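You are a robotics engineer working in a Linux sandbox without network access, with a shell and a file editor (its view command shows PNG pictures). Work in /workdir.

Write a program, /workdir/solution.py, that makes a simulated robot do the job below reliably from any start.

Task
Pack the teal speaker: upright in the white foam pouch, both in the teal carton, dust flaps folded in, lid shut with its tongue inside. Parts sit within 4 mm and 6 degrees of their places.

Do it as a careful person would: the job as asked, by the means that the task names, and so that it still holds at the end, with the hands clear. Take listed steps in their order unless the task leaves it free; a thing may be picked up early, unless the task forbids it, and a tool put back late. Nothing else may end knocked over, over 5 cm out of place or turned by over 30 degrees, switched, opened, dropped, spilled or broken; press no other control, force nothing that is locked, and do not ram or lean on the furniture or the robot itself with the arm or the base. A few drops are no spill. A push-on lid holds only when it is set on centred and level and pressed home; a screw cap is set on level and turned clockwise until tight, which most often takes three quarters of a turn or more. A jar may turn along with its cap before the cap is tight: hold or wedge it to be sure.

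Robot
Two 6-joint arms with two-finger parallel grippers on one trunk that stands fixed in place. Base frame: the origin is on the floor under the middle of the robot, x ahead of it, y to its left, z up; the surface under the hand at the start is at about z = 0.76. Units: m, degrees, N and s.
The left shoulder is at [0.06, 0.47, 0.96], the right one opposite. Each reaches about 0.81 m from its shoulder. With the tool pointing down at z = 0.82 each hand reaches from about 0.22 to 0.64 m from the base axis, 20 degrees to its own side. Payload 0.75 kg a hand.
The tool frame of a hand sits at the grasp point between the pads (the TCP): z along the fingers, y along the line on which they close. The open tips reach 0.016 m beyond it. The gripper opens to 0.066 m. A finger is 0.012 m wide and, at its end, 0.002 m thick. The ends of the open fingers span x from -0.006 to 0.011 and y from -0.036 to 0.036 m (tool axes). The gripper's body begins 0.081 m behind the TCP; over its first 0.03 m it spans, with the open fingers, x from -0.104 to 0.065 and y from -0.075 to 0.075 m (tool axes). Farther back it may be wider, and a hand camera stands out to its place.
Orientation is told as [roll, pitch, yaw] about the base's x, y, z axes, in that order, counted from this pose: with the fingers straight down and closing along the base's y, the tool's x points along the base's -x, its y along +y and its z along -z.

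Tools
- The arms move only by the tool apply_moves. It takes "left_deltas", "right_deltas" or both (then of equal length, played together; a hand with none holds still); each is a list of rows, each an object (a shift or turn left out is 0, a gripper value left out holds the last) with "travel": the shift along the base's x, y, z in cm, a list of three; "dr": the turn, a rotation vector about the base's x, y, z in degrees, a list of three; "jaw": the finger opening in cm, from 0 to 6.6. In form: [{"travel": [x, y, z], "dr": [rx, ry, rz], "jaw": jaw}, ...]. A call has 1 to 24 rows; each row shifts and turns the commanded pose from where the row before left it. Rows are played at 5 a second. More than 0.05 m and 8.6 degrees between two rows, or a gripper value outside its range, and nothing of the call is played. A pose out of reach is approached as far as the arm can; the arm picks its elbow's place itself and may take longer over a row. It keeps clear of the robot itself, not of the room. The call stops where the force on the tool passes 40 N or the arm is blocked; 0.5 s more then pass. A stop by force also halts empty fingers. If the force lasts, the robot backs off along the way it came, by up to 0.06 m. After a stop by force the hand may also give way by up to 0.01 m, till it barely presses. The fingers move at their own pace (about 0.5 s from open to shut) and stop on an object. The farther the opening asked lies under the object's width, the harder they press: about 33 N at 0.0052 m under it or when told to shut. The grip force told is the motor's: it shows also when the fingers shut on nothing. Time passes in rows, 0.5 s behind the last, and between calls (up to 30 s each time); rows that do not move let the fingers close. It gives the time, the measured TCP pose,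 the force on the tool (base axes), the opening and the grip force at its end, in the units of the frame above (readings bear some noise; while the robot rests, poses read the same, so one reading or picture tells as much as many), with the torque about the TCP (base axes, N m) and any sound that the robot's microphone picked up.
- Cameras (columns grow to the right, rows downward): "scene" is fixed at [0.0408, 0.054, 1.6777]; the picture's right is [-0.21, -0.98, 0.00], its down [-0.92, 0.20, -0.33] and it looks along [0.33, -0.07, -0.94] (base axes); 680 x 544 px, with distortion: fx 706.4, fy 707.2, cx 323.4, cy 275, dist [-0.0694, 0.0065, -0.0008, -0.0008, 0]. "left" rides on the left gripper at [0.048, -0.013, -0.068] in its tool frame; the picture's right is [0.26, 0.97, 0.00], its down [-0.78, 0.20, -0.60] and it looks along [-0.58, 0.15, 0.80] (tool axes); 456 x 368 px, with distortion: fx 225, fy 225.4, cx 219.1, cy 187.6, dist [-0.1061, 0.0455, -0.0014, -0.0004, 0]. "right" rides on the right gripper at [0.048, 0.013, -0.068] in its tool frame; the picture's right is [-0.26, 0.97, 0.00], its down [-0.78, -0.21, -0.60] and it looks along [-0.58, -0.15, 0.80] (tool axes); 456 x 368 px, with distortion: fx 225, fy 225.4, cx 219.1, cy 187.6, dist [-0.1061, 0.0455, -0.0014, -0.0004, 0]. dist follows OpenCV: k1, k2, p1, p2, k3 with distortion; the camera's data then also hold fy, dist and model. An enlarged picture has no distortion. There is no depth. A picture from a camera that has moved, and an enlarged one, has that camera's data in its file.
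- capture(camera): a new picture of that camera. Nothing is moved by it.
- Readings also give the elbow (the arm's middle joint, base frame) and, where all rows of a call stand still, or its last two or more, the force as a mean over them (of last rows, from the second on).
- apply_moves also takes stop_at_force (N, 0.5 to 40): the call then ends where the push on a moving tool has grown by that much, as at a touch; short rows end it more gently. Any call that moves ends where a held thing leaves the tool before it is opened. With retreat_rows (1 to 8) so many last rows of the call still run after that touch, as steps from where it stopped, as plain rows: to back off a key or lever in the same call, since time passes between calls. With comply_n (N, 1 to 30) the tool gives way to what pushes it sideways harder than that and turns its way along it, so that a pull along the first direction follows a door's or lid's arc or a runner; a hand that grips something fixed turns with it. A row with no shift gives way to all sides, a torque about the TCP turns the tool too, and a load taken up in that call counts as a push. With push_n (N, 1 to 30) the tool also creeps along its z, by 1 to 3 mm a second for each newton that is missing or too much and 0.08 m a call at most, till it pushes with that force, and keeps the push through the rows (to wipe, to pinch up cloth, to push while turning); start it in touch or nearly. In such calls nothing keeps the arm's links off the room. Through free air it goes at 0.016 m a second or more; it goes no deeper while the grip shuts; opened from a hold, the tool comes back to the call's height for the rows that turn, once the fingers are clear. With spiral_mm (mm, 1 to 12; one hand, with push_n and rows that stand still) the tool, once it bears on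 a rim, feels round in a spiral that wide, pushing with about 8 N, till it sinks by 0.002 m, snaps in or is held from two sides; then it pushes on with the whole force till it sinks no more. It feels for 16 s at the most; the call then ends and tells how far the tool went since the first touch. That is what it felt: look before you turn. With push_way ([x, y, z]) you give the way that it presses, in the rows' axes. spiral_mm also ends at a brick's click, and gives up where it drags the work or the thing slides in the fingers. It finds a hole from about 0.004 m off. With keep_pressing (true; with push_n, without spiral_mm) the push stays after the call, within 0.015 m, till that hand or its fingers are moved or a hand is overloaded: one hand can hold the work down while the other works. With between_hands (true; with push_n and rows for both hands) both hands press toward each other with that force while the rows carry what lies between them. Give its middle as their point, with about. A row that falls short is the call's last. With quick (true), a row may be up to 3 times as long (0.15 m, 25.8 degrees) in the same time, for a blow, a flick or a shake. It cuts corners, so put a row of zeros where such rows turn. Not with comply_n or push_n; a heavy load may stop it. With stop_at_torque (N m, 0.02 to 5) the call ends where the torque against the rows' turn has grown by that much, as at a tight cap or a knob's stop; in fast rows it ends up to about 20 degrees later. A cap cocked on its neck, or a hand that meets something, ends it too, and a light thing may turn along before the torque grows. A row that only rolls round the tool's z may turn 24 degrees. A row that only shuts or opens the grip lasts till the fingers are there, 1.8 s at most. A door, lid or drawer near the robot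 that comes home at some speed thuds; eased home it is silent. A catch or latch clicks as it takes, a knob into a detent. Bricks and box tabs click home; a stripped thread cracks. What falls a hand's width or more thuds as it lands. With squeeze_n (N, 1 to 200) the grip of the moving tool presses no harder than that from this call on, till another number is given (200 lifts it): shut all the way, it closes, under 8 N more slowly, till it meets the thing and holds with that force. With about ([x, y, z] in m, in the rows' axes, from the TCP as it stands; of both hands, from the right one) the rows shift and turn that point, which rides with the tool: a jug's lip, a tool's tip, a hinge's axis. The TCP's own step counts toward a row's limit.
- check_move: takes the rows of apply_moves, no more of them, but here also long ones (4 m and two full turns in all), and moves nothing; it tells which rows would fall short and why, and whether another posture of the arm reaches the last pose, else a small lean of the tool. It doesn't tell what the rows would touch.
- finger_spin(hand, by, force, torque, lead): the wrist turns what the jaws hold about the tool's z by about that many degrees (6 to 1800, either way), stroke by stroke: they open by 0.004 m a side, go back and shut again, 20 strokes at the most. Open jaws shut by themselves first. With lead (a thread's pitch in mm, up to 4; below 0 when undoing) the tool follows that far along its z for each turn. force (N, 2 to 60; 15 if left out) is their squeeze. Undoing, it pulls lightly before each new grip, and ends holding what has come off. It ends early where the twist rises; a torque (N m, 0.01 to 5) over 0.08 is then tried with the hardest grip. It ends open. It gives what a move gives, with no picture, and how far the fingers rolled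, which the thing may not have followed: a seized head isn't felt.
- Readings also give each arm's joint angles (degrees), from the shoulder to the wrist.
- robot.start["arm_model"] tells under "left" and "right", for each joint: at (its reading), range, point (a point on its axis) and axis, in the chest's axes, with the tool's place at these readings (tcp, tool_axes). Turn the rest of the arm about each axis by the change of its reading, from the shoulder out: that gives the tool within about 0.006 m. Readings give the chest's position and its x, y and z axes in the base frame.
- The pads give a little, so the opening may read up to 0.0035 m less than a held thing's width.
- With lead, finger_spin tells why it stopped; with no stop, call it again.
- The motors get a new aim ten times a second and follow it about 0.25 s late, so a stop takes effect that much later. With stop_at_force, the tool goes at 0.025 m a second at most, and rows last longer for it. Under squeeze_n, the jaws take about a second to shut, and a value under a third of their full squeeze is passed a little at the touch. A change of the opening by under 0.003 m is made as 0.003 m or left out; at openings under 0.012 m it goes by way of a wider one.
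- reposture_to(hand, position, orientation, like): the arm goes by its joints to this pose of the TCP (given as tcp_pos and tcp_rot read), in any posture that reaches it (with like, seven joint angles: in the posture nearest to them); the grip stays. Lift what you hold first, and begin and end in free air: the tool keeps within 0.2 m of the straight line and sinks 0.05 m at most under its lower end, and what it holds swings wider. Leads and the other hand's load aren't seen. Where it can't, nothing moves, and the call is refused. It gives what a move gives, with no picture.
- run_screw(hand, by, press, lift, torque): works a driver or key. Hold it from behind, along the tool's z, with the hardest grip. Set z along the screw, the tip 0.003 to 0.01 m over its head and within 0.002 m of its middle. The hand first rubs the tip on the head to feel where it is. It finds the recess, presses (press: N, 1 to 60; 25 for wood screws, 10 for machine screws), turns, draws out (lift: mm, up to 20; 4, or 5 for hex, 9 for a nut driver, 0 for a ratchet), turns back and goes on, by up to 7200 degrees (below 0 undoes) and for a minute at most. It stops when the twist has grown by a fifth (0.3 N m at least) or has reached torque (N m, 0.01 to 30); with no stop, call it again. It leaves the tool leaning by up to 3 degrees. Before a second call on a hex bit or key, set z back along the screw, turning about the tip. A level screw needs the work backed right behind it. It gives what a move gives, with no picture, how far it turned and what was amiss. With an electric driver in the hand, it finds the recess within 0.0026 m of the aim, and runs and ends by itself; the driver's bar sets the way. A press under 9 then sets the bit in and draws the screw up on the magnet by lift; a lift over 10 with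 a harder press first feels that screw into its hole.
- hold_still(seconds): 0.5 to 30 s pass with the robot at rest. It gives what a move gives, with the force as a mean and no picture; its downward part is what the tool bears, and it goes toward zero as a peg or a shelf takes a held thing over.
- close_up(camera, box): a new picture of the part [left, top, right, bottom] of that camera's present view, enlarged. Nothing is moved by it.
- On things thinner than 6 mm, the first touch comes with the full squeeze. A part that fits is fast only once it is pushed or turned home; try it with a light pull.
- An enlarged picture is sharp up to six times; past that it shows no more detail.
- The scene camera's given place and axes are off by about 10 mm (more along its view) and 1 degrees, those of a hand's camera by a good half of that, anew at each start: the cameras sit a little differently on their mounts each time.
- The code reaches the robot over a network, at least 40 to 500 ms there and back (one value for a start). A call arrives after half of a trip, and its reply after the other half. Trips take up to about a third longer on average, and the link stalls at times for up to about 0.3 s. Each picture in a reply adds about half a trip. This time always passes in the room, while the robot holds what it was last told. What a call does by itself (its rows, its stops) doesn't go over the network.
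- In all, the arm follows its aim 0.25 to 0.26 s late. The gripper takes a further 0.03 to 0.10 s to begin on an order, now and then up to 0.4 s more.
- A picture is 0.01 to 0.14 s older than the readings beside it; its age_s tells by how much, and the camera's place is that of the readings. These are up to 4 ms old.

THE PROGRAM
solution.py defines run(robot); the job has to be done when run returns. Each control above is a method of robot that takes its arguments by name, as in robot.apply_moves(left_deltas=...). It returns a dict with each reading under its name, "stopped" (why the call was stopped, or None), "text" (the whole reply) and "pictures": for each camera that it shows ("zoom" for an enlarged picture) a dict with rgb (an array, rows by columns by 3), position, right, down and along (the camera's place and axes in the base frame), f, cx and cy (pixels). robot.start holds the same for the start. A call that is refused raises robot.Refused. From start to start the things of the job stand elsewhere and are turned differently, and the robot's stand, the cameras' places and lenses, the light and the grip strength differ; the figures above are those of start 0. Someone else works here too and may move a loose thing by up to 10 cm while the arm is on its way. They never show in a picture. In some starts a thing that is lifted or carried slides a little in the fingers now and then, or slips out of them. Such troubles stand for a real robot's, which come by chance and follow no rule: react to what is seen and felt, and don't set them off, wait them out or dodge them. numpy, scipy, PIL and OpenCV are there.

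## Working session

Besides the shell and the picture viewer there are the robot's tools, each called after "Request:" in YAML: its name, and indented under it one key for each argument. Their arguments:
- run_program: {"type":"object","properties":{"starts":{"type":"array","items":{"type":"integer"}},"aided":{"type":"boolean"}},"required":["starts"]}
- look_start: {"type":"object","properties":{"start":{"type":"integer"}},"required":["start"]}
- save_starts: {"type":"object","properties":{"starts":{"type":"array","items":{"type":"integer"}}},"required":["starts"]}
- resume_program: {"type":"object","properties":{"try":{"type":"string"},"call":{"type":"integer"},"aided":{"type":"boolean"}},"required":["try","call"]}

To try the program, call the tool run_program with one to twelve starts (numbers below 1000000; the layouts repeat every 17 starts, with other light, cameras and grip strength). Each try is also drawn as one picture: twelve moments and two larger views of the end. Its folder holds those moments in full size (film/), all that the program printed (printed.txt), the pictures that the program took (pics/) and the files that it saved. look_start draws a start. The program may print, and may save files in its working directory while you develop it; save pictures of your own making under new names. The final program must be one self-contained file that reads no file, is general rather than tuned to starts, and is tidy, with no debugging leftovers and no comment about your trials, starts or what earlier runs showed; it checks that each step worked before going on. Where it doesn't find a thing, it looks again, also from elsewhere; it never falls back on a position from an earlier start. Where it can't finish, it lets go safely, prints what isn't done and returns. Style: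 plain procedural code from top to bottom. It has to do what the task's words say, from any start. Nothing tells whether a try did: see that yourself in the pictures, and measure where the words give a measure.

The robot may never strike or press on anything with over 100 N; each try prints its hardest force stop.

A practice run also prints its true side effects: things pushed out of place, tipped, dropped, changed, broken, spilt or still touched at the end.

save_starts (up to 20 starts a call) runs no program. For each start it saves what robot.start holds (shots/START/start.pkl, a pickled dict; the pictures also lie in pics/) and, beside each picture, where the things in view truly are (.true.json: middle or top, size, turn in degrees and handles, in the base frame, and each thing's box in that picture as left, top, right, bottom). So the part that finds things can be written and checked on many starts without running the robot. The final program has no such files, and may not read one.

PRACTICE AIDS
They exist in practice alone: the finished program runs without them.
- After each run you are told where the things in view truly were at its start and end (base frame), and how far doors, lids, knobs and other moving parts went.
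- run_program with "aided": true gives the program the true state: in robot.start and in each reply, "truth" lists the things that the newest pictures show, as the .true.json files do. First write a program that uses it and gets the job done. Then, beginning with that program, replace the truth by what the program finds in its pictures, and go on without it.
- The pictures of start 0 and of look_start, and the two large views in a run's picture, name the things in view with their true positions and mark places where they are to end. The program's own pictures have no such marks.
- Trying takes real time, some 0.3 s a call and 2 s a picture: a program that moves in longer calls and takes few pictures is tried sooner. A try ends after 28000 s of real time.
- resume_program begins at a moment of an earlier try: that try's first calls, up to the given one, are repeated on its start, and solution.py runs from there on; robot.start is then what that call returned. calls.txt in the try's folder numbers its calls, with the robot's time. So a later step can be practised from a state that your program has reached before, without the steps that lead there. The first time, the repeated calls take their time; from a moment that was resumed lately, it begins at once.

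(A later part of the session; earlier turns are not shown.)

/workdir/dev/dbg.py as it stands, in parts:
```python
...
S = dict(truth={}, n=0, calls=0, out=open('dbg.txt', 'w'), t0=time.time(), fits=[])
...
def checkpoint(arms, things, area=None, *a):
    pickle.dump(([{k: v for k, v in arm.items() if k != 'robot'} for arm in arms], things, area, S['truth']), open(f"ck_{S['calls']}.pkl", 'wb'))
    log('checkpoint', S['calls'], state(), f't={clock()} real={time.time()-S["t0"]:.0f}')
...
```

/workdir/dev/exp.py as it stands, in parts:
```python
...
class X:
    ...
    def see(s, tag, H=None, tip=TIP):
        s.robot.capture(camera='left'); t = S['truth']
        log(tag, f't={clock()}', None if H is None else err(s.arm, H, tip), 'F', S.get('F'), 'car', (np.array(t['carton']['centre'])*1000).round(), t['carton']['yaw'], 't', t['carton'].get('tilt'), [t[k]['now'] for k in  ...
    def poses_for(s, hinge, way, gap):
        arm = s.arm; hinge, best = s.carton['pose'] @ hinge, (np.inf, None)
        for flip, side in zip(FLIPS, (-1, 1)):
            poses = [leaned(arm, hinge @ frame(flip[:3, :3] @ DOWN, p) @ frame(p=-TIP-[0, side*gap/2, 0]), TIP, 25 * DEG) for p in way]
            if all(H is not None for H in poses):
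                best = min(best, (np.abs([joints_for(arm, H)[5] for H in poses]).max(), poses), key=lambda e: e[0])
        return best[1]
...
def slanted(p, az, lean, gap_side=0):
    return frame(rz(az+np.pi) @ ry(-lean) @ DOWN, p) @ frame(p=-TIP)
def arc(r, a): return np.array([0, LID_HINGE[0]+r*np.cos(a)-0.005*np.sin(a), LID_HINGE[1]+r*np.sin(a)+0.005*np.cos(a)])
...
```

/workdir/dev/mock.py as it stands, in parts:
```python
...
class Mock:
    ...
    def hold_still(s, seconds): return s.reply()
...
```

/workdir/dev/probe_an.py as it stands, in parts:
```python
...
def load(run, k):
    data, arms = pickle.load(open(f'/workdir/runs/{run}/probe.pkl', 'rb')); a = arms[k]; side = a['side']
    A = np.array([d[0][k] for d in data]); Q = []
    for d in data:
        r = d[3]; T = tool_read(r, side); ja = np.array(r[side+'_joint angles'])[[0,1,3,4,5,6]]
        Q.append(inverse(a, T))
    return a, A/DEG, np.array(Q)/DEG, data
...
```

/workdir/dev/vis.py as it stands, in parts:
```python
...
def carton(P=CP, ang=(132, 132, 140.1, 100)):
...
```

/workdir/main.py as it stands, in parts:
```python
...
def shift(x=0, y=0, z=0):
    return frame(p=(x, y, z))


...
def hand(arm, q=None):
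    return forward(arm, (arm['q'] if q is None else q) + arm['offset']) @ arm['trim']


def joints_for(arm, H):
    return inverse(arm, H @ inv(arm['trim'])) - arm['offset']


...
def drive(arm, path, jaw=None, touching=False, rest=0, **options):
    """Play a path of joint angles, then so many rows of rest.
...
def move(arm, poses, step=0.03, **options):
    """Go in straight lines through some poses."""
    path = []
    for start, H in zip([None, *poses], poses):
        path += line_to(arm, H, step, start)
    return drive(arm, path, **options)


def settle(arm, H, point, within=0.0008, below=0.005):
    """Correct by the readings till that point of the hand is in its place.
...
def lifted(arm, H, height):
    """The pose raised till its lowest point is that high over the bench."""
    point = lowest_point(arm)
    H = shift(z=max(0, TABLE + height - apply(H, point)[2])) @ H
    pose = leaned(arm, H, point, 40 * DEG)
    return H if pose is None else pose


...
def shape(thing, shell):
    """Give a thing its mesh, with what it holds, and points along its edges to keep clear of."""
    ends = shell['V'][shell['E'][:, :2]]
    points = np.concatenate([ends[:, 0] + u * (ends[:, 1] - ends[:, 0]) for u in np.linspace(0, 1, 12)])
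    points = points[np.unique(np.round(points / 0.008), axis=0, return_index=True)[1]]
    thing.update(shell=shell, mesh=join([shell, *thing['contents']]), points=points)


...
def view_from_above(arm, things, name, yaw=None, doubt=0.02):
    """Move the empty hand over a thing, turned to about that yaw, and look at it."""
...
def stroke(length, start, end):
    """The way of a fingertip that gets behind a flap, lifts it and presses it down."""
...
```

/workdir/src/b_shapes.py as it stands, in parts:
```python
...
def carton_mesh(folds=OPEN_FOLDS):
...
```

```bash
cd /workdir
cat > solution.py <<'E'
import sys; sys.path.insert(0, '/workdir/dev')
from exp import *
def run(robot):
    x = X(robot, '020_start5', 215); L, R = x.arms; robot = x.robot
    CL, CR = pickle.load(open('/workdir/runs/020_start5/poses.pkl', 'rb'))
    push = lambda a, r=0.052: CR @ slanted(arc(r, a*DEG), -90*DEG, 60*DEG)
    def go(a, b):
        r = drive(R, [joints_for(R, push(u)) for u in np.linspace(a, b, int(abs(a-b)/6)+2)[1:]], touching=True); S['F'] = r['right_force']
        x.see(f'push {b}')
    go(20, 62); go(62, 20); robot.hold_still(seconds=20); go(20, 62); go(62, -3); robot.hold_still(seconds=10); go(-3, 62)
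    go(62, -3); move(R, [shift(z=0.06) @ hand(R)]); x.see('end')
E
```

```text
(no output)
```

Request:
resume_program:
  try: "020_start5"
  call: 215
  aided: true

```text
start 5: the program ran to its end; ended at 463 s after 16 calls; force stops 0; side effects: none; picture: runs/023_start5/film.png
truly, at the start (base frame, m): teal carton middle [0.398, 0.143, 0.819], turned 32.0 degrees; white foam pouch middle [0.481, -0.149, 0.805], turned -92.0 degrees; teal speaker middle [0.348, -0.042, 0.808], turned 95.0 degrees; left teal dust flap middle [0.456, 0.177, 0.889], turned to 132.0 degrees (shut 0.0, open 90.0); right teal dust flap middle [0.342, 0.106, 0.889], turned to 132.0 degrees (shut 0.0, open 90.0); tongue of the teal carton middle [0.44, 0.076, 0.926], turned to 100.0 degrees (shut 90.0, open 0.0); teal carton lid middle [0.429, 0.093, 0.899], turned to 140.1 degrees (shut 0.0, open 90.0); power key middle [0.612, -0.064, 0.846], slid to -0.0 (shut 0.0, open 0.002); volume knob middle [0.613, -0.037, 0.85], turned to 60.0 degrees (shut 0.0, open 120.0); volume knob middle [0.615, -0.157, 0.85], turned to 60.0 degrees (shut 0.0, open 120.0); volume knob middle [0.604, 0.083, 0.85], turned to 60.0 degrees (shut 0.0, open 120.0); carrying strap middle [0.605, -0.106, 0.809], turned to -0.0 degrees (shut 0.0, open 180.0); power key middle [0.617, -0.184, 0.846], slid to -0.0 (shut 0.0, open 0.002); portable speaker middle [0.61, -0.061, 0.802], turned -96.0 degrees; right dust flap middle [0.671, 0.268, 0.894], turned to 90.0 degrees (shut 0.0, open 90.0); power key middle [0.607, 0.056, 0.846], slid to -0.0 (shut 0.0, open 0.002)
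truly, at the end (base frame, m): teal carton middle [0.362, 0.106, 0.819], turned 1.0 degrees; tongue of the teal carton middle [0.362, 0.142, 0.903], turned to 18.0 degrees (shut 90.0, open 0.0); teal carton lid middle [0.362, 0.103, 0.89], turned to 21.1 degrees (shut 0.0, open 90.0); left teal dust flap middle [0.401, 0.105, 0.877], turned to 3.7 degrees (shut 0.0, open 90.0); right teal dust flap middle [0.324, 0.104, 0.877], turned to 3.7 degrees (shut 0.0, open 90.0); volume knob middle [0.604, 0.083, 0.85], turned to 60.0 degrees (shut 0.0, open 120.0); power key middle [0.607, 0.056, 0.846], slid to -0.0 (shut 0.0, open 0.002); portable speaker middle [0.605, 0.059, 0.802], turned -86.0 degrees; carrying strap middle [0.608, 0.014, 0.809], turned to -0.0 degrees (shut 0.0, open 180.0); volume knob middle [0.613, -0.037, 0.85], turned to 60.0 degrees (shut 0.0, open 120.0); left dust flap middle [0.673, 0.156, 0.894], turned to 90.0 degrees (shut 0.0, open 90.0); right dust flap middle [0.671, 0.268, 0.894], turned to 90.0 degrees (shut 0.0, open 90.0); power key middle [0.612, -0.064, 0.846], slid to -0.0 (shut 0.0, open 0.002); speaker carton middle [0.671, 0.212, 0.819], turned 91.0 degrees; portable speaker middle [0.61, -0.061, 0.802], turned -96.0 degrees; carton lid middle [0.705, 0.213, 0.911], turned to 90.0 degrees (shut 0.0, open 90.0)
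truly, parts that move: left teal dust flap turns from 0 (shut) to 90 (open) degrees: 132 at the start, 0.6 to 132 on the way, 3.7 at the end; right teal dust flap turns from 0 (shut) to 90 (open) degrees: 132 at the start, 0.6 to 132 on the way, 3.7 at the end; tongue of the teal carton turns from 90 (shut) to 0 (open) degrees: 100 at the start, 0.4 to 100 on the way, 18 at the end; teal carton lid turns from 0 (shut) to 90 (open) degrees: 140.1 at the start, -0 to 140.1 on the way, 21.1 at the end; power key slides from 0 (shut) to 2 (open) mm: -0 at the start, -0 to -0 on the way, -0 at the end; volume knob turns from 0 (shut) to 120 (open) degrees: 60 at the start, 60 to 60 on the way, 60 at the end; volume knob turns from 0 (shut) to 120 (open) degrees: 60 at the start, 60 to 60 on the way, 60 at the end; volume knob turns from 0 (shut) to 120 (open) degrees: 60 at the start, 60 to 60 on the way, 60 at the end
```

```bash
cd /workdir; cut -c1-190 runs/023_start5/dbg.txt
```

```text
[217] push 62 t=411.2 None F [6.1, 9.3, -1.8] car [362. 106. 819.] 1.0 t 0 [10.1, 10.1, 51.1, 82.0]
[219] push 20 t=414.3 None F [-6.1, -8.0, 2.7] car [362. 106. 819.] 1.0 t 0 [3.2, 3.2, 17.9, 82.1]
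[222] push 62 t=438.3 None F [5.9, 9.0, -1.9] car [362. 106. 819.] 1.0 t 0 [7.6, 7.6, 42.0, 82.8]
[223]   ! apply_moves None heard: thud
[224] push -3 t=441.9 None F [-3.5, -7.9, 5.7] car [362. 106. 819.] 1.0 t 0 [0.6, 0.6, -0.0, 0.5]
[227] push 62 t=456.5 None F [5.9, 9.4, -2.8] car [362. 106. 819.] 1.0 t 0 [3.7, 3.7, 21.1, 18.1]
[229] push -3 t=460.2 None F [-6.3, -7.1, 4.2] car [362. 106. 819.] 1.0 t 0 [0.6, 0.6, -0.0, 0.4]
[231] end t=462.6 None F [-6.3, -7.1, 4.2] car [362. 106. 819.] 1.0 t 0 [3.7, 3.7, 21.1, 18.0]
```

```bash
cd /workdir
cat > solution.py <<'E'
import sys; sys.path.insert(0, '/workdir/dev')
from exp import *
def run(robot):
    x = X(robot); L, R = x.arms; carton = x.carton; robot = x.robot
    carton['folds'] = np.array([133, 133, 152.5, 100])*DEG; shape(carton, carton_mesh(carton['folds'])); carton['mesh'] = dict(carton['mesh'], E=carton['shell']['E'])
    view_from_above(L, x.things, 'carton')
    way = stroke(LID_LENGTH+0.004, 150*DEG, 88*DEG)
    at = lambda ps: x.poses_for(HINGES[2], [np.array(p) for p in ps], WIDE)
    back = lambda dy: [0, dy, 0.036]
    allp = at(way + [back(0.04), back(0.012), back(-0.066-0.03)])
    poses, (shut, free, wide) = allp[:-3], allp[-3:]
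    move(L, [lifted(L, poses[0], OVER_ALL), poses[0]], jaw=WIDE); settle(L, poses[0], TIP, within=0.003)
    drive(L, [joints_for(L, H) for H in poses[1:]], touching=True); x.see('up')
    for n in range(8):
        move(L, [shut], touching=True, step=0.025); robot.hold_still(seconds=3); x.see(f'shut {n}')
        move(L, [free], touching=True); x.see('   free')
        move(L, [wide], touching=True, step=0.025); x.see('   wide')
E
```

```text
(no output)
```

Request:
resume_program:
  try: "012_start5"
  call: 156
  aided: true

```text
start 5: the program ran to its end; ended at 400 s after 61 calls; force stops 0; side effects: gift lid is still touched; picture: runs/024_start5/film.png
truly, at the start (base frame, m): teal carton middle [0.398, 0.143, 0.819], turned 32.0 degrees; white foam pouch middle [0.481, -0.149, 0.805], turned -92.0 degrees; teal speaker middle [0.348, -0.042, 0.808], turned 95.0 degrees; left teal dust flap middle [0.456, 0.177, 0.889], turned to 132.0 degrees (shut 0.0, open 90.0); right teal dust flap middle [0.342, 0.106, 0.889], turned to 132.0 degrees (shut 0.0, open 90.0); tongue of the teal carton middle [0.44, 0.076, 0.926], turned to 100.0 degrees (shut 90.0, open 0.0); teal carton lid middle [0.429, 0.093, 0.899], turned to 140.1 degrees (shut 0.0, open 90.0); power key middle [0.612, -0.064, 0.846], slid to -0.0 (shut 0.0, open 0.002); volume knob middle [0.613, -0.037, 0.85], turned to 60.0 degrees (shut 0.0, open 120.0); volume knob middle [0.615, -0.157, 0.85], turned to 60.0 degrees (shut 0.0, open 120.0); volume knob middle [0.604, 0.083, 0.85], turned to 60.0 degrees (shut 0.0, open 120.0); carrying strap middle [0.605, -0.106, 0.809], turned to -0.0 degrees (shut 0.0, open 180.0); power key middle [0.617, -0.184, 0.846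], slid to -0.0 (shut 0.0, open 0.002); portable speaker middle [0.61, -0.061, 0.802], turned -96.0 degrees; right dust flap middle [0.671, 0.268, 0.894], turned to 90.0 degrees (shut 0.0, open 90.0); power key middle [0.607, 0.056, 0.846], slid to -0.0 (shut 0.0, open 0.002)
truly, at the end (base frame, m): teal carton middle [0.358, 0.148, 0.819], turned 25.0 degrees; white foam pouch middle [0.355, 0.147, 0.809], turned 23.0 degrees; teal speaker middle [0.353, 0.148, 0.816], turned 21.0 degrees; tongue of the teal carton middle [0.389, 0.082, 0.929], turned to 108.9 degrees (shut 90.0, open 0.0); teal carton lid middle [0.382, 0.097, 0.902], turned to 133.9 degrees (shut 0.0, open 90.0); left teal dust flap middle [0.419, 0.175, 0.889], turned to 133.5 degrees (shut 0.0, open 90.0); right teal dust flap middle [0.297, 0.118, 0.889], turned to 133.3 degrees (shut 0.0, open 90.0); volume knob middle [0.604, 0.083, 0.85], turned to 60.0 degrees (shut 0.0, open 120.0); power key middle [0.607, 0.056, 0.846], slid to -0.0 (shut 0.0, open 0.002); portable speaker middle [0.605, 0.059, 0.802], turned -86.0 degrees; carrying strap middle [0.608, 0.014, 0.809], turned to -0.0 degrees (shut 0.0, open 180.0); volume knob middle [0.613, -0.037, 0.85], turned to 60.0 degrees (shut 0.0, open 120.0); power key middle [0.612, -0.064, 0.846], slid to -0.0 (shut 0.0, open 0.002); portable speaker middle [0.61, -0.061, 0.802], turned -96.0 degrees; carrying strap middle [0.605, -0.106, 0.809], turned to -0.0 degrees (shut 0.0, open 180.0); left dust flap middle [0.673, 0.156, 0.894], turned to 90.0 degrees (shut 0.0, open 90.0)
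truly, parts that move: left teal dust flap turns from 0 (shut) to 90 (open) degrees: 132 at the start, 132 to 133.5 on the way, 133.5 at the end; right teal dust flap turns from 0 (shut) to 90 (open) degrees: 132 at the start, 132 to 133.3 on the way, 133.3 at the end; tongue of the teal carton turns from 90 (shut) to 0 (open) degrees: 100 at the start, 100 to 110 on the way, 108.9 at the end; teal carton lid turns from 0 (shut) to 90 (open) degrees: 140.1 at the start, 45 to 152.2 on the way, 133.9 at the end; power key slides from 0 (shut) to 2 (open) mm: -0 at the start, -0 to -0 on the way, -0 at the end; volume knob turns from 0 (shut) to 120 (open) degrees: 60 at the start, 60 to 60 on the way, 60 at the end; volume knob turns from 0 (shut) to 120 (open) degrees: 60 at the start, 60 to 60 on the way, 60 at the end; volume knob turns from 0 (shut) to 120 (open) degrees: 60 at the start, 60 to 60 on the way, 60 at the end
```

```bash
cd /workdir; cut -c1-190 runs/024_start5/dbg.txt
```

```text
[158] look l carton fit 0 q0.97 change [-1.   0.   1.6  0.1] tilt [-0.1  1. ] vs truth [-11.5  -4.4   0.2]
[159]   settle [ 0.3  2.6 -4. ] turn [-0.5  0.1 -0.3]
[161] up t=301.1 None F None car [358. 148. 819.] 25.0 t 0 [133.1, 133.0, 88.9, 100.4]
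[164] shut 0 t=307.4 None F None car [358. 148. 819.] 25.0 t 0 [133.2, 133.0, 46.0, 100.4]
[166]    free t=309.5 None F None car [358. 148. 819.] 25.0 t 0 [133.2, 133.0, 71.8, 100.4]
[168]    wide t=312.6 None F None car [358. 148. 819.] 25.0 t 0 [133.2, 133.0, 132.3, 109.4]
[171] shut 1 t=319.8 None F None car [358. 148. 819.] 25.0 t 0 [133.2, 133.1, 45.7, 109.5]
[173]    free t=321.9 None F None car [358. 148. 819.] 25.0 t 0 [133.2, 133.1, 71.4, 109.5]
[175]    wide t=325.1 None F None car [358. 148. 819.] 25.0 t 0 [133.2, 133.1, 133.5, 109.8]
[178] shut 2 t=332.3 None F None car [358. 148. 819.] 25.0 t 0 [133.2, 133.1, 45.4, 109.8]
[180]    free t=334.3 None F None car [358. 148. 819.] 25.0 t 0 [133.3, 133.1, 70.8, 109.8]
[182]    wide t=337.4 None F None car [358. 148. 819.] 25.0 t 0 [133.3, 133.1, 131.2, 108.5]
[185] shut 3 t=344.6 None F None car [358. 148. 819.] 25.0 t 0 [133.3, 133.1, 45.5, 108.5]
[187]    free t=346.6 None F None car [358. 148. 819.] 25.0 t 0 [133.3, 133.1, 70.8, 108.5]
[189]    wide t=349.7 None F None car [358. 148. 819.] 25.0 t 0 [133.3, 133.2, 132.2, 108.7]
[192] shut 4 t=356.9 None F None car [358. 148. 819.] 25.0 t 0 [133.3, 133.2, 46.1, 108.7]
[194]    free t=359.0 None F None car [358. 148. 819.] 25.0 t 0 [133.3, 133.2, 71.3, 108.7]
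[196]    wide t=362.1 None F None car [358. 148. 819.] 25.0 t 0 [133.3, 133.2, 134.2, 109.6]
[199] shut 5 t=369.3 None F None car [358. 148. 819.] 25.0 t 0 [133.4, 133.2, 45.0, 109.6]
[201]    free t=371.4 None F None car [358. 148. 819.] 25.0 t 0 [133.4, 133.2, 70.0, 109.6]
[203]    wide t=374.5 None F None car [358. 148. 819.] 25.0 t 0 [133.4, 133.2, 132.1, 110.0]
[206] shut 6 t=381.7 None F None car [358. 148. 819.] 25.0 t 0 [133.4, 133.3, 46.0, 110.0]
[208]    free t=383.8 None F None car [358. 148. 819.] 25.0 t 0 [133.4, 133.3, 70.8, 110.0]
[210]    wide t=386.9 None F None car [358. 148. 819.] 25.0 t 0 [133.4, 133.3, 132.7, 109.0]
[213] shut 7 t=393.9 None F None car [358. 148. 819.] 25.0 t 0 [133.4, 133.3, 45.3, 109.0]
[215]    free t=396.0 None F None car [358. 148. 819.] 25.0 t 0 [133.5, 133.3, 70.0, 109.0]
[217]    wide t=399.1 None F None car [358. 148. 819.] 25.0 t 0 [133.5, 133.3, 133.9, 108.9]
```

```bash
cd /workdir
cat > solution.py <<'E'
import sys; sys.path.insert(0, '/workdir/dev')
from exp import *
def run(robot):
    x = X(robot); L, R = x.arms; carton = x.carton; robot = x.robot
    carton['folds'] = np.array([133, 133, 152.5, 100])*DEG; shape(carton, carton_mesh(carton['folds'])); carton['mesh'] = dict(carton['mesh'], E=carton['shell']['E'])
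    view_from_above(L, x.things, 'carton')
    way = stroke(LID_LENGTH+0.004, 150*DEG, 88*DEG); angles = np.arange(88, -9, -4)
    allp = x.poses_for(HINGES[2], way + [0.054*np.array([0, np.cos(a*DEG), np.sin(a*DEG)]) for a in angles], WIDE)
    poses, arcp = allp[:len(way)], dict(zip(angles, allp[len(way):]))
    move(L, [lifted(L, poses[0], OVER_ALL), poses[0]], jaw=WIDE); settle(L, poses[0], TIP, within=0.003)
    drive(L, [joints_for(L, H) for H in poses[1:]], touching=True)
    def go(a, b): drive(L, [joints_for(L, arcp[u]) for u in range(a, b+(1 if b > a else -1), 4 if b > a else -4)][1::1], touching=True)
    at = 88
    for a in (52, 32, 20, 8, -4, -4):
        go(at, a); robot.hold_still(seconds=18); x.see(f'held {a}')
        at = a+36; go(a, at); x.see('   free')
    checkpoint(x.arms, x.things)
E
```

```text
(no output)
```

Request:
resume_program:
  try: "012_start5"
  call: 156
  aided: true

```text
start 5: the program ran to its end; ended at 457 s after 34 calls; force stops 0; side effects: none; picture: runs/025_start5/film.png
truly, at the start (base frame, m): teal carton middle [0.398, 0.143, 0.819], turned 32.0 degrees; white foam pouch middle [0.481, -0.149, 0.805], turned -92.0 degrees; teal speaker middle [0.348, -0.042, 0.808], turned 95.0 degrees; left teal dust flap middle [0.456, 0.177, 0.889], turned to 132.0 degrees (shut 0.0, open 90.0); right teal dust flap middle [0.342, 0.106, 0.889], turned to 132.0 degrees (shut 0.0, open 90.0); tongue of the teal carton middle [0.44, 0.076, 0.926], turned to 100.0 degrees (shut 90.0, open 0.0); teal carton lid middle [0.429, 0.093, 0.899], turned to 140.1 degrees (shut 0.0, open 90.0); power key middle [0.612, -0.064, 0.846], slid to -0.0 (shut 0.0, open 0.002); volume knob middle [0.613, -0.037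, 0.85], turned to 60.0 degrees (shut 0.0, open 120.0); volume knob middle [0.615, -0.157, 0.85], turned to 60.0 degrees (shut 0.0, open 120.0); volume knob middle [0.604, 0.083, 0.85], turned to 60.0 degrees (shut 0.0, open 120.0); carrying strap middle [0.605, -0.106, 0.809], turned to -0.0 degrees (shut 0.0, open 180.0); power key middle [0.617, -0.184, 0.846], slid to -0.0 (shut 0.0, open 0.002); portable speaker middle [0.61, -0.061, 0.802], turned -96.0 degrees; right dust flap middle [0.671, 0.268, 0.894], turned to 90.0 degrees (shut 0.0, open 90.0); power key middle [0.607, 0.056, 0.846], slid to -0.0 (shut 0.0, open 0.002)
truly, at the end (base frame, m): teal carton middle [0.358, 0.148, 0.819], turned 25.0 degrees; white foam pouch middle [0.355, 0.147, 0.809], turned 23.0 degrees; teal speaker middle [0.353, 0.148, 0.816], turned 21.0 degrees; tongue of the teal carton middle [0.346, 0.173, 0.901], turned to 100.5 degrees (shut 90.0, open 0.0); teal carton lid middle [0.36, 0.143, 0.893], turned to 26.8 degrees (shut 0.0, open 90.0); left teal dust flap middle [0.422, 0.176, 0.885], turned to 148.4 degrees (shut 0.0, open 90.0); right teal dust flap middle [0.295, 0.116, 0.885], turned to 148.4 degrees (shut 0.0, open 90.0); volume knob middle [0.604, 0.083, 0.85], turned to 60.0 degrees (shut 0.0, open 120.0); check scale tare button middle [0.324, -0.435, 0.779], slid to -0.0 (shut 0.0, open 0.002); power key middle [0.607, 0.056, 0.846], slid to -0.0 (shut 0.0, open 0.002); portable speaker middle [0.605, 0.059, 0.802], turned -86.0 degrees; left dust flap middle [0.673, 0.156, 0.894], turned to 90.0 degrees (shut 0.0, open 90.0); check scale middle [0.41, -0.38, 0.769], turned -90.0 degrees; carrying strap middle [0.608, 0.014, 0.809], turned to -0.0 degrees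 (shut 0.0, open 180.0); right dust flap middle [0.671, 0.268, 0.894], turned to 90.0 degrees (shut 0.0, open 90.0); speaker carton middle [0.671, 0.212, 0.819], turned 91.0 degrees
truly, parts that move: left teal dust flap turns from 0 (shut) to 90 (open) degrees: 132 at the start, 132 to 148.4 on the way, 148.4 at the end; right teal dust flap turns from 0 (shut) to 90 (open) degrees: 132 at the start, 132 to 148.4 on the way, 148.4 at the end; tongue of the teal carton turns from 90 (shut) to 0 (open) degrees: 100 at the start, 100 to 100.5 on the way, 100.5 at the end; teal carton lid turns from 0 (shut) to 90 (open) degrees: 140.1 at the start, -0 to 152.2 on the way, 26.8 at the end; power key slides from 0 (shut) to 2 (open) mm: -0 at the start, -0 to -0 on the way, -0 at the end; volume knob turns from 0 (shut) to 120 (open) degrees: 60 at the start, 60 to 60 on the way, 60 at the end; volume knob turns from 0 (shut) to 120 (open) degrees: 60 at the start, 60 to 60 on the way, 60 at the end; volume knob turns from 0 (shut) to 120 (open) degrees: 60 at the start, 60 to 60 on the way, 60 at the end
```

```bash
cd /workdir; cut -c1-190 runs/025_start5/dbg.txt
```

```text
[158] look l carton fit 0 q0.97 change [-1.   0.   1.6  0.1] tilt [-0.1  1. ] vs truth [-11.5  -4.4   0.2]
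[159]   settle [-0.1  2.2 -4. ] turn [-0.5  0.3 -0.2]
[163] held 52 t=322.8 None F None car [358. 148. 819.] 25.0 t 0 [133.2, 133.1, 55.0, 100.5]
[165]    free t=326.0 None F None car [358. 148. 819.] 25.0 t 0 [133.2, 133.1, 80.5, 100.5]
[168] held 32 t=349.2 None F None car [358. 148. 819.] 25.0 t 0 [133.3, 133.2, 36.0, 100.5]
[170]    free t=352.5 None F None car [358. 148. 819.] 25.0 t 0 [133.3, 133.2, 58.8, 100.5]
[173] held 20 t=375.3 None F None car [358. 148. 819.] 25.0 t 0 [133.4, 133.3, 17.2, 100.5]
[175]    free t=378.5 None F None car [358. 148. 819.] 25.0 t 0 [133.4, 133.3, 41.2, 100.5]
[178] held 8 t=401.3 None F None car [358. 148. 819.] 25.0 t 0 [137.0, 137.0, 6.8, 100.5]
[180]    free t=404.6 None F None car [358. 148. 819.] 25.0 t 0 [137.1, 137.1, 32.6, 100.5]
[181]   ! apply_moves None heard: thud
[183] held -4 t=427.3 None F None car [358. 148. 819.] 25.0 t 0 [147.8, 147.8, -0.0, 100.5]
[185]    free t=430.6 None F None car [358. 148. 819.] 25.0 t 0 [147.9, 147.9, 26.8, 100.5]
[186]   ! apply_moves None heard: thud
[188] held -4 t=452.7 None F None car [358. 148. 819.] 25.0 t 0 [148.4, 148.4, -0.0, 100.5]
[190]    free t=456.1 None F None car [358. 148. 819.] 25.0 t 0 [148.4, 148.4, 26.8, 100.5]
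[190] checkpoint 190 car [358, 148, 819] 25.0 t0 f+ 148.4 f- 148.4 lid 26.8 pou [355, 147, 809] 23.0 t0 spe [353, 148, 816] 21.0 t0 tongue 100.5 t=456.1 real=678
```

```bash
cd /workdir
cat > solution.py <<'E'
import sys; sys.path.insert(0, '/workdir/dev')
from exp import *
def run(robot):
    x = X(robot, '017_start5', 223); L, R = x.arms; robot = x.robot
    CL, CR = pickle.load(open('/workdir/runs/017_start5/poses.pkl', 'rb'))
    push = lambda a, r=0.048, dz=0: shift(z=dz) @ CR @ slanted(arc(r, a*DEG), -90*DEG, 60*DEG)
    def way(ps, **k): r = drive(R, [joints_for(R, H) for H in ps], touching=True, **k); S['F'] = r['right_force']
    def go(a, b, step=6): way([push(u) for u in np.linspace(a, b, int(abs(a-b)/step)+2)[1:]])
    move(R, [push(50)])
    go(50, -3); robot.hold_still(seconds=3); go(-3, 50); x.see('slow')
    way([push(20), push(-8)]); go(-8, 50); x.see('fast')
    go(50, 12); way([push(a) for a in (0, 14)*12]); way([push(a) for a in (0, 14)*12]); go(12, 50); x.see('jiggled')
    go(50, 12); x.see('at 12'); robot.hold_still(seconds=20); go(12, -3); robot.hold_still(seconds=3); go(-3, 50); x.see('staged')
    go(50, -3); way([push(0, r, -0.003) for r in np.linspace(0.048, 0.004, 8)]); way([push(0, 0.004, -dz) for dz in np.linspace(0.003, 0.03, 5)], rest=10); x.see('hinge')
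    way([shift(x=u) @ push(0, 0.004, -0.012) for u in (0, 0.01, 0.02, 0.01, 0, -0.01, -0.02, -0.01, 0)]); x.see('rubbed')
    way([push(0, 0.004, dz) for dz in (0, 0.02, 0.04)]); x.see('after hinge')
    checkpoint(x.arms, x.things)
E
```

```text
(no output)
```

Request:
resume_program:
  try: "017_start5"
  call: 223
  aided: true

```text
start 5: the program ran to its end; ended at 485 s after 28 calls; force stops 0; side effects: none; picture: runs/026_start5/film.png
truly, at the start (base frame, m): teal carton middle [0.398, 0.143, 0.819], turned 32.0 degrees; white foam pouch middle [0.481, -0.149, 0.805], turned -92.0 degrees; teal speaker middle [0.348, -0.042, 0.808], turned 95.0 degrees; left teal dust flap middle [0.456, 0.177, 0.889], turned to 132.0 degrees (shut 0.0, open 90.0); right teal dust flap middle [0.342, 0.106, 0.889], turned to 132.0 degrees (shut 0.0, open 90.0); tongue of the teal carton middle [0.44, 0.076, 0.926], turned to 100.0 degrees (shut 90.0, open 0.0); teal carton lid middle [0.429, 0.093, 0.899], turned to 140.1 degrees (shut 0.0, open 90.0); power key middle [0.612, -0.064, 0.846], slid to -0.0 (shut 0.0, open 0.002); volume knob middle [0.613, -0.037, 0.85], turned to 60.0 degrees (shut 0.0, open 120.0); volume knob middle [0.615, -0.157, 0.85], turned to 60.0 degrees (shut 0.0, open 120.0); volume knob middle [0.604, 0.083, 0.85], turned to 60.0 degrees (shut 0.0, open 120.0); carrying strap middle [0.605, -0.106, 0.809], turned to -0.0 degrees (shut 0.0, open 180.0); power key middle [0.617, -0.184, 0.846], slid to -0.0 (shut 0.0, open 0.002); portable speaker middle [0.61, -0.061, 0.802], turned -96.0 degrees; right dust flap middle [0.671, 0.268, 0.894], turned to 90.0 degrees (shut 0.0, open 90.0); power key middle [0.607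, 0.056, 0.846], slid to -0.0 (shut 0.0, open 0.002)
truly, at the end (base frame, m): teal carton middle [0.374, 0.064, 0.819], turned 1.0 degrees; teal carton lid middle [0.374, 0.058, 0.895], turned to 30.4 degrees (shut 0.0, open 90.0); tongue of the teal carton middle [0.373, 0.09, 0.904], turned to 100.5 degrees (shut 90.0, open 0.0); right teal dust flap middle [0.335, 0.062, 0.878], turned to 5.2 degrees (shut 0.0, open 90.0); left teal dust flap middle [0.412, 0.063, 0.878], turned to 5.2 degrees (shut 0.0, open 90.0); power key middle [0.607, 0.056, 0.846], slid to -0.0 (shut 0.0, open 0.002); volume knob middle [0.604, 0.083, 0.85], turned to 60.0 degrees (shut 0.0, open 120.0); volume knob middle [0.613, -0.037, 0.85], turned to 60.0 degrees (shut 0.0, open 120.0); carrying strap middle [0.608, 0.014, 0.809], turned to -0.0 degrees (shut 0.0, open 180.0); portable speaker middle [0.605, 0.059, 0.802], turned -86.0 degrees; power key middle [0.612, -0.064, 0.846], slid to -0.0 (shut 0.0, open 0.002); portable speaker middle [0.61, -0.061, 0.802], turned -96.0 degrees; carrying strap middle [0.605, -0.106, 0.809], turned to -0.0 degrees (shut 0.0, open 180.0); left dust flap middle [0.673, 0.156, 0.894], turned to 90.0 degrees (shut 0.0, open 90.0); right dust flap middle [0.671, 0.268, 0.894], turned to 90.0 degrees (shut 0.0, open 90.0); volume knob middle [0.615, -0.157, 0.85], turned to 60.0 degrees (shut 0.0, open 120.0)
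truly, parts that move: left teal dust flap turns from 0 (shut) to 90 (open) degrees: 132 at the start, 0.6 to 132 on the way, 5.2 at the end; right teal dust flap turns from 0 (shut) to 90 (open) degrees: 132 at the start, 0.6 to 132 on the way, 5.2 at the end; tongue of the teal carton turns from 90 (shut) to 0 (open) degrees: 100 at the start, 100 to 100.5 on the way, 100.5 at the end; teal carton lid turns from 0 (shut) to 90 (open) degrees: 140.1 at the start, -0 to 140.1 on the way, 30.4 at the end; power key slides from 0 (shut) to 2 (open) mm: -0 at the start, -0 to -0 on the way, -0 at the end; volume knob turns from 0 (shut) to 120 (open) degrees: 60 at the start, 60 to 60 on the way, 60 at the end; volume knob turns from 0 (shut) to 120 (open) degrees: 60 at the start, 60 to 60 on the way, 60 at the end; volume knob turns from 0 (shut) to 120 (open) degrees: 60 at the start, 60 to 60 on the way, 60 at the end
```

```bash
cd /workdir; cut -c1-190 runs/026_start5/dbg.txt
```

```text
[225]   ! apply_moves None heard: thud
[228] slow t=414.9 None F [5.0, 7.5, -2.8] car [374.  64. 819.] 1.0 t 0 [5.2, 5.2, 30.3, 100.5]
[229]   ! apply_moves None heard: thud, thud, thud
[231] fast t=419.7 None F [6.0, 9.1, -3.1] car [374.  64. 819.] 1.0 t 0 [5.2, 5.2, 30.2, 100.5]
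[236] jiggled t=436.3 None F [4.8, 7.1, -3.9] car [374.  64. 819.] 1.0 t 0 [5.2, 5.2, 30.2, 100.5]
[238] at 12 t=439.2 None F [-5.5, -6.6, 3.4] car [374.  64. 819.] 1.0 t 0 [1.7, 1.7, 7.8, 100.5]
[240]   ! apply_moves None heard: thud
[243] staged t=468.8 None F [5.9, 7.9, -2.9] car [374.  64. 819.] 1.0 t 0 [5.2, 5.2, 30.2, 100.5]
[244]   ! apply_moves None heard: thud
[247] hinge t=478.4 None F [-3.2, -3.6, 19.4] car [374.  64. 819.] 1.0 t 0 [0.6, 0.6, -0.0, 100.5]
[249] rubbed t=481.7 None F [-4.6, -4.2, 8.9] car [374.  64. 819.] 1.0 t 0 [0.6, 0.6, -0.0, 100.5]
[251] after hinge t=483.8 None F [0.0, -0.9, -3.7] car [374.  64. 819.] 1.0 t 0 [5.2, 5.2, 30.4, 100.5]
[251] checkpoint 251 car [374, 64, 819] 1.0 t0 f+ 5.2 f- 5.2 lid 30.4 pou [371, 65, 809] -2.0 t0 spe [370, 65, 816] -3.0 t0 tongue 100.5 t=483.8 real=411
```

```bash
cd /workdir && ls -la . src dev runs | head -120
```

```text
.:
total 100
drwxr-xr-x  9 agent agent  4096 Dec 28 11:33 .
drwxr-xr-x 22 root  root   4096 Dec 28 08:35 ..
drwxr-xr-x  2 agent agent  4096 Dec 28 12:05 __pycache__
drwxr-xr-x  3 agent agent  4096 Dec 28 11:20 dev
-rw-r--r--  1 agent agent 51237 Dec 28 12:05 main.py
drwxr-xr-x  2 agent agent  4096 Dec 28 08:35 pics
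drwxr-xr-x 34 agent agent  4096 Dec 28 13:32 runs
drwxr-xr-x 19 agent agent  4096 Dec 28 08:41 shots
-rw-r--r--  1 agent agent  1331 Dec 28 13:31 solution.py
drwxr-xr-x  2 agent agent  4096 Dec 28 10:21 src
drwxr-xr-x  3 agent agent  4096 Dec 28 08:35 start0

dev:
total 104
drwxr-xr-x 3 agent agent  4096 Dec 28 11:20 .
drwxr-xr-x 9 agent agent  4096 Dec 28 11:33 ..
drwxr-xr-x 2 agent agent  4096 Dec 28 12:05 __pycache__
-rw-r--r-- 1 agent agent  3411 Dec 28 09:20 ba.py
-rwxr-xr-x 1 agent agent    51 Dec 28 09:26 build.sh
-rw-r--r-- 1 agent agent  5588 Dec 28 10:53 dbg.py
-rw-r--r-- 1 agent agent  2101 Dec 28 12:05 exp.py
-rw-r--r-- 1 agent agent  1715 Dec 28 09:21 fing.py
-rw-r--r-- 1 agent agent   536 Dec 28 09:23 fing2.py
-rw-r--r-- 1 agent agent  1559 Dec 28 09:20 kin.py
-rw-r--r-- 1 agent agent  4706 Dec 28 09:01 lib.py
-rw-r--r-- 1 agent agent  8254 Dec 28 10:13 mock.py
-rw-r--r-- 1 agent agent   262 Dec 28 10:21 mock_sol.py
-rw-r--r-- 1 agent agent   582 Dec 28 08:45 mont.py
-rw-r--r-- 1 agent agent  1466 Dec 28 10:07 plan_test.py
-rw-r--r-- 1 agent agent   695 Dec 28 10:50 probe_an.py
-rw-r--r-- 1 agent agent   753 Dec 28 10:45 sol_fold1.py
-rw-r--r-- 1 agent agent   975 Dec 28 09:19 t1.py
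-rw-r--r-- 1 agent agent   745 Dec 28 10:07 topview.py
-rw-r--r-- 1 agent agent 11399 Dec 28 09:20 vis.py

runs:
total 136
drwxr-xr-x 34 agent agent 4096 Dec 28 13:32 .
drwxr-xr-x  9 agent agent 4096 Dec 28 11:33 ..
drwxr-xr-x  4 agent agent 4096 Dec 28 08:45 002_start0
drwxr-xr-x  4 agent agent 4096 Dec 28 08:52 003_start16
drwxr-xr-x  4 agent agent 4096 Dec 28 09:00 004_start3
drwxr-xr-x  4 agent agent 4096 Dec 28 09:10 005_start3
drwxr-xr-x  4 agent agent 4096 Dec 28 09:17 006_start0
drwxr-xr-x  4 agent agent 4096 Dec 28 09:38 007_start3
drwxr-xr-x  4 agent agent 4096 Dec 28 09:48 008_start3
drwxr-xr-x  4 agent agent 4096 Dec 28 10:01 009_start3
drwxr-xr-x  4 agent agent 4096 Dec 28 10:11 010_start1
drwxr-xr-x  4 agent agent 4096 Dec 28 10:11 010_start8
drwxr-xr-x  4 agent agent 4096 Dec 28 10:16 011_start1
drwxr-xr-x  4 agent agent 4096 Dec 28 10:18 011_start8
drwxr-xr-x  4 agent agent 4096 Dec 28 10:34 012_start1
drwxr-xr-x  4 agent agent 4096 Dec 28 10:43 012_start5
drwxr-xr-x  4 agent agent 4096 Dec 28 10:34 012_start8
drwxr-xr-x  4 agent agent 4096 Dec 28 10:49 013_start0
drwxr-xr-x  4 agent agent 4096 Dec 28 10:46 013_start1
drwxr-xr-x  4 agent agent 4096 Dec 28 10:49 013_start5
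drwxr-xr-x  4 agent agent 4096 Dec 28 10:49 013_start8
drwxr-xr-x  4 agent agent 4096 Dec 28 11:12 014_start5
drwxr-xr-x  4 agent agent 4096 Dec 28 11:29 015_start5
drwxr-xr-x  4 agent agent 4096 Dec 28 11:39 016_start5
drwxr-xr-x  4 agent agent 4096 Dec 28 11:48 017_start5
drwxr-xr-x  4 agent agent 4096 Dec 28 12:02 018_start5
drwxr-xr-x  4 agent agent 4096 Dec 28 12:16 019_start5
drwxr-xr-x  4 agent agent 4096 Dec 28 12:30 020_start5
drwxr-xr-x  4 agent agent 4096 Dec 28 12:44 021_start5
drwxr-xr-x  4 agent agent 4096 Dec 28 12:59 022_start5
drwxr-xr-x  4 agent agent 4096 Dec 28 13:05 023_start5
drwxr-xr-x  4 agent agent 4096 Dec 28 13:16 024_start5
drwxr-xr-x  4 agent agent 4096 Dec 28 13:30 025_start5
drwxr-xr-x  4 agent agent 4096 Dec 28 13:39 026_start5

src:
total 80
drwxr-xr-x 2 agent agent  4096 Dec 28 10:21 .
drwxr-xr-x 9 agent agent  4096 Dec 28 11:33 ..
-rw-r--r-- 1 agent agent  1975 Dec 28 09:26 a_base.py
-rw-r--r-- 1 agent agent  5329 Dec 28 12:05 b_shapes.py
-rw-r--r-- 1 agent agent  8287 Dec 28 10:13 c_vision.py
-rw-r--r-- 1 agent agent  8240 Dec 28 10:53 d_arm.py
-rw-r--r-- 1 agent agent 10140 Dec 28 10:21 e_look.py
-rw-r--r-- 1 agent agent  6375 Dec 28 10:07 f_plan.py
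-rw-r--r-- 1 agent agent  6473 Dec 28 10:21 g_carry.py
-rw-r--r-- 1 agent agent  2253 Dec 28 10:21 h_fold.py
-rw-r--r-- 1 agent agent  2165 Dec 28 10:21 z_run.py
```

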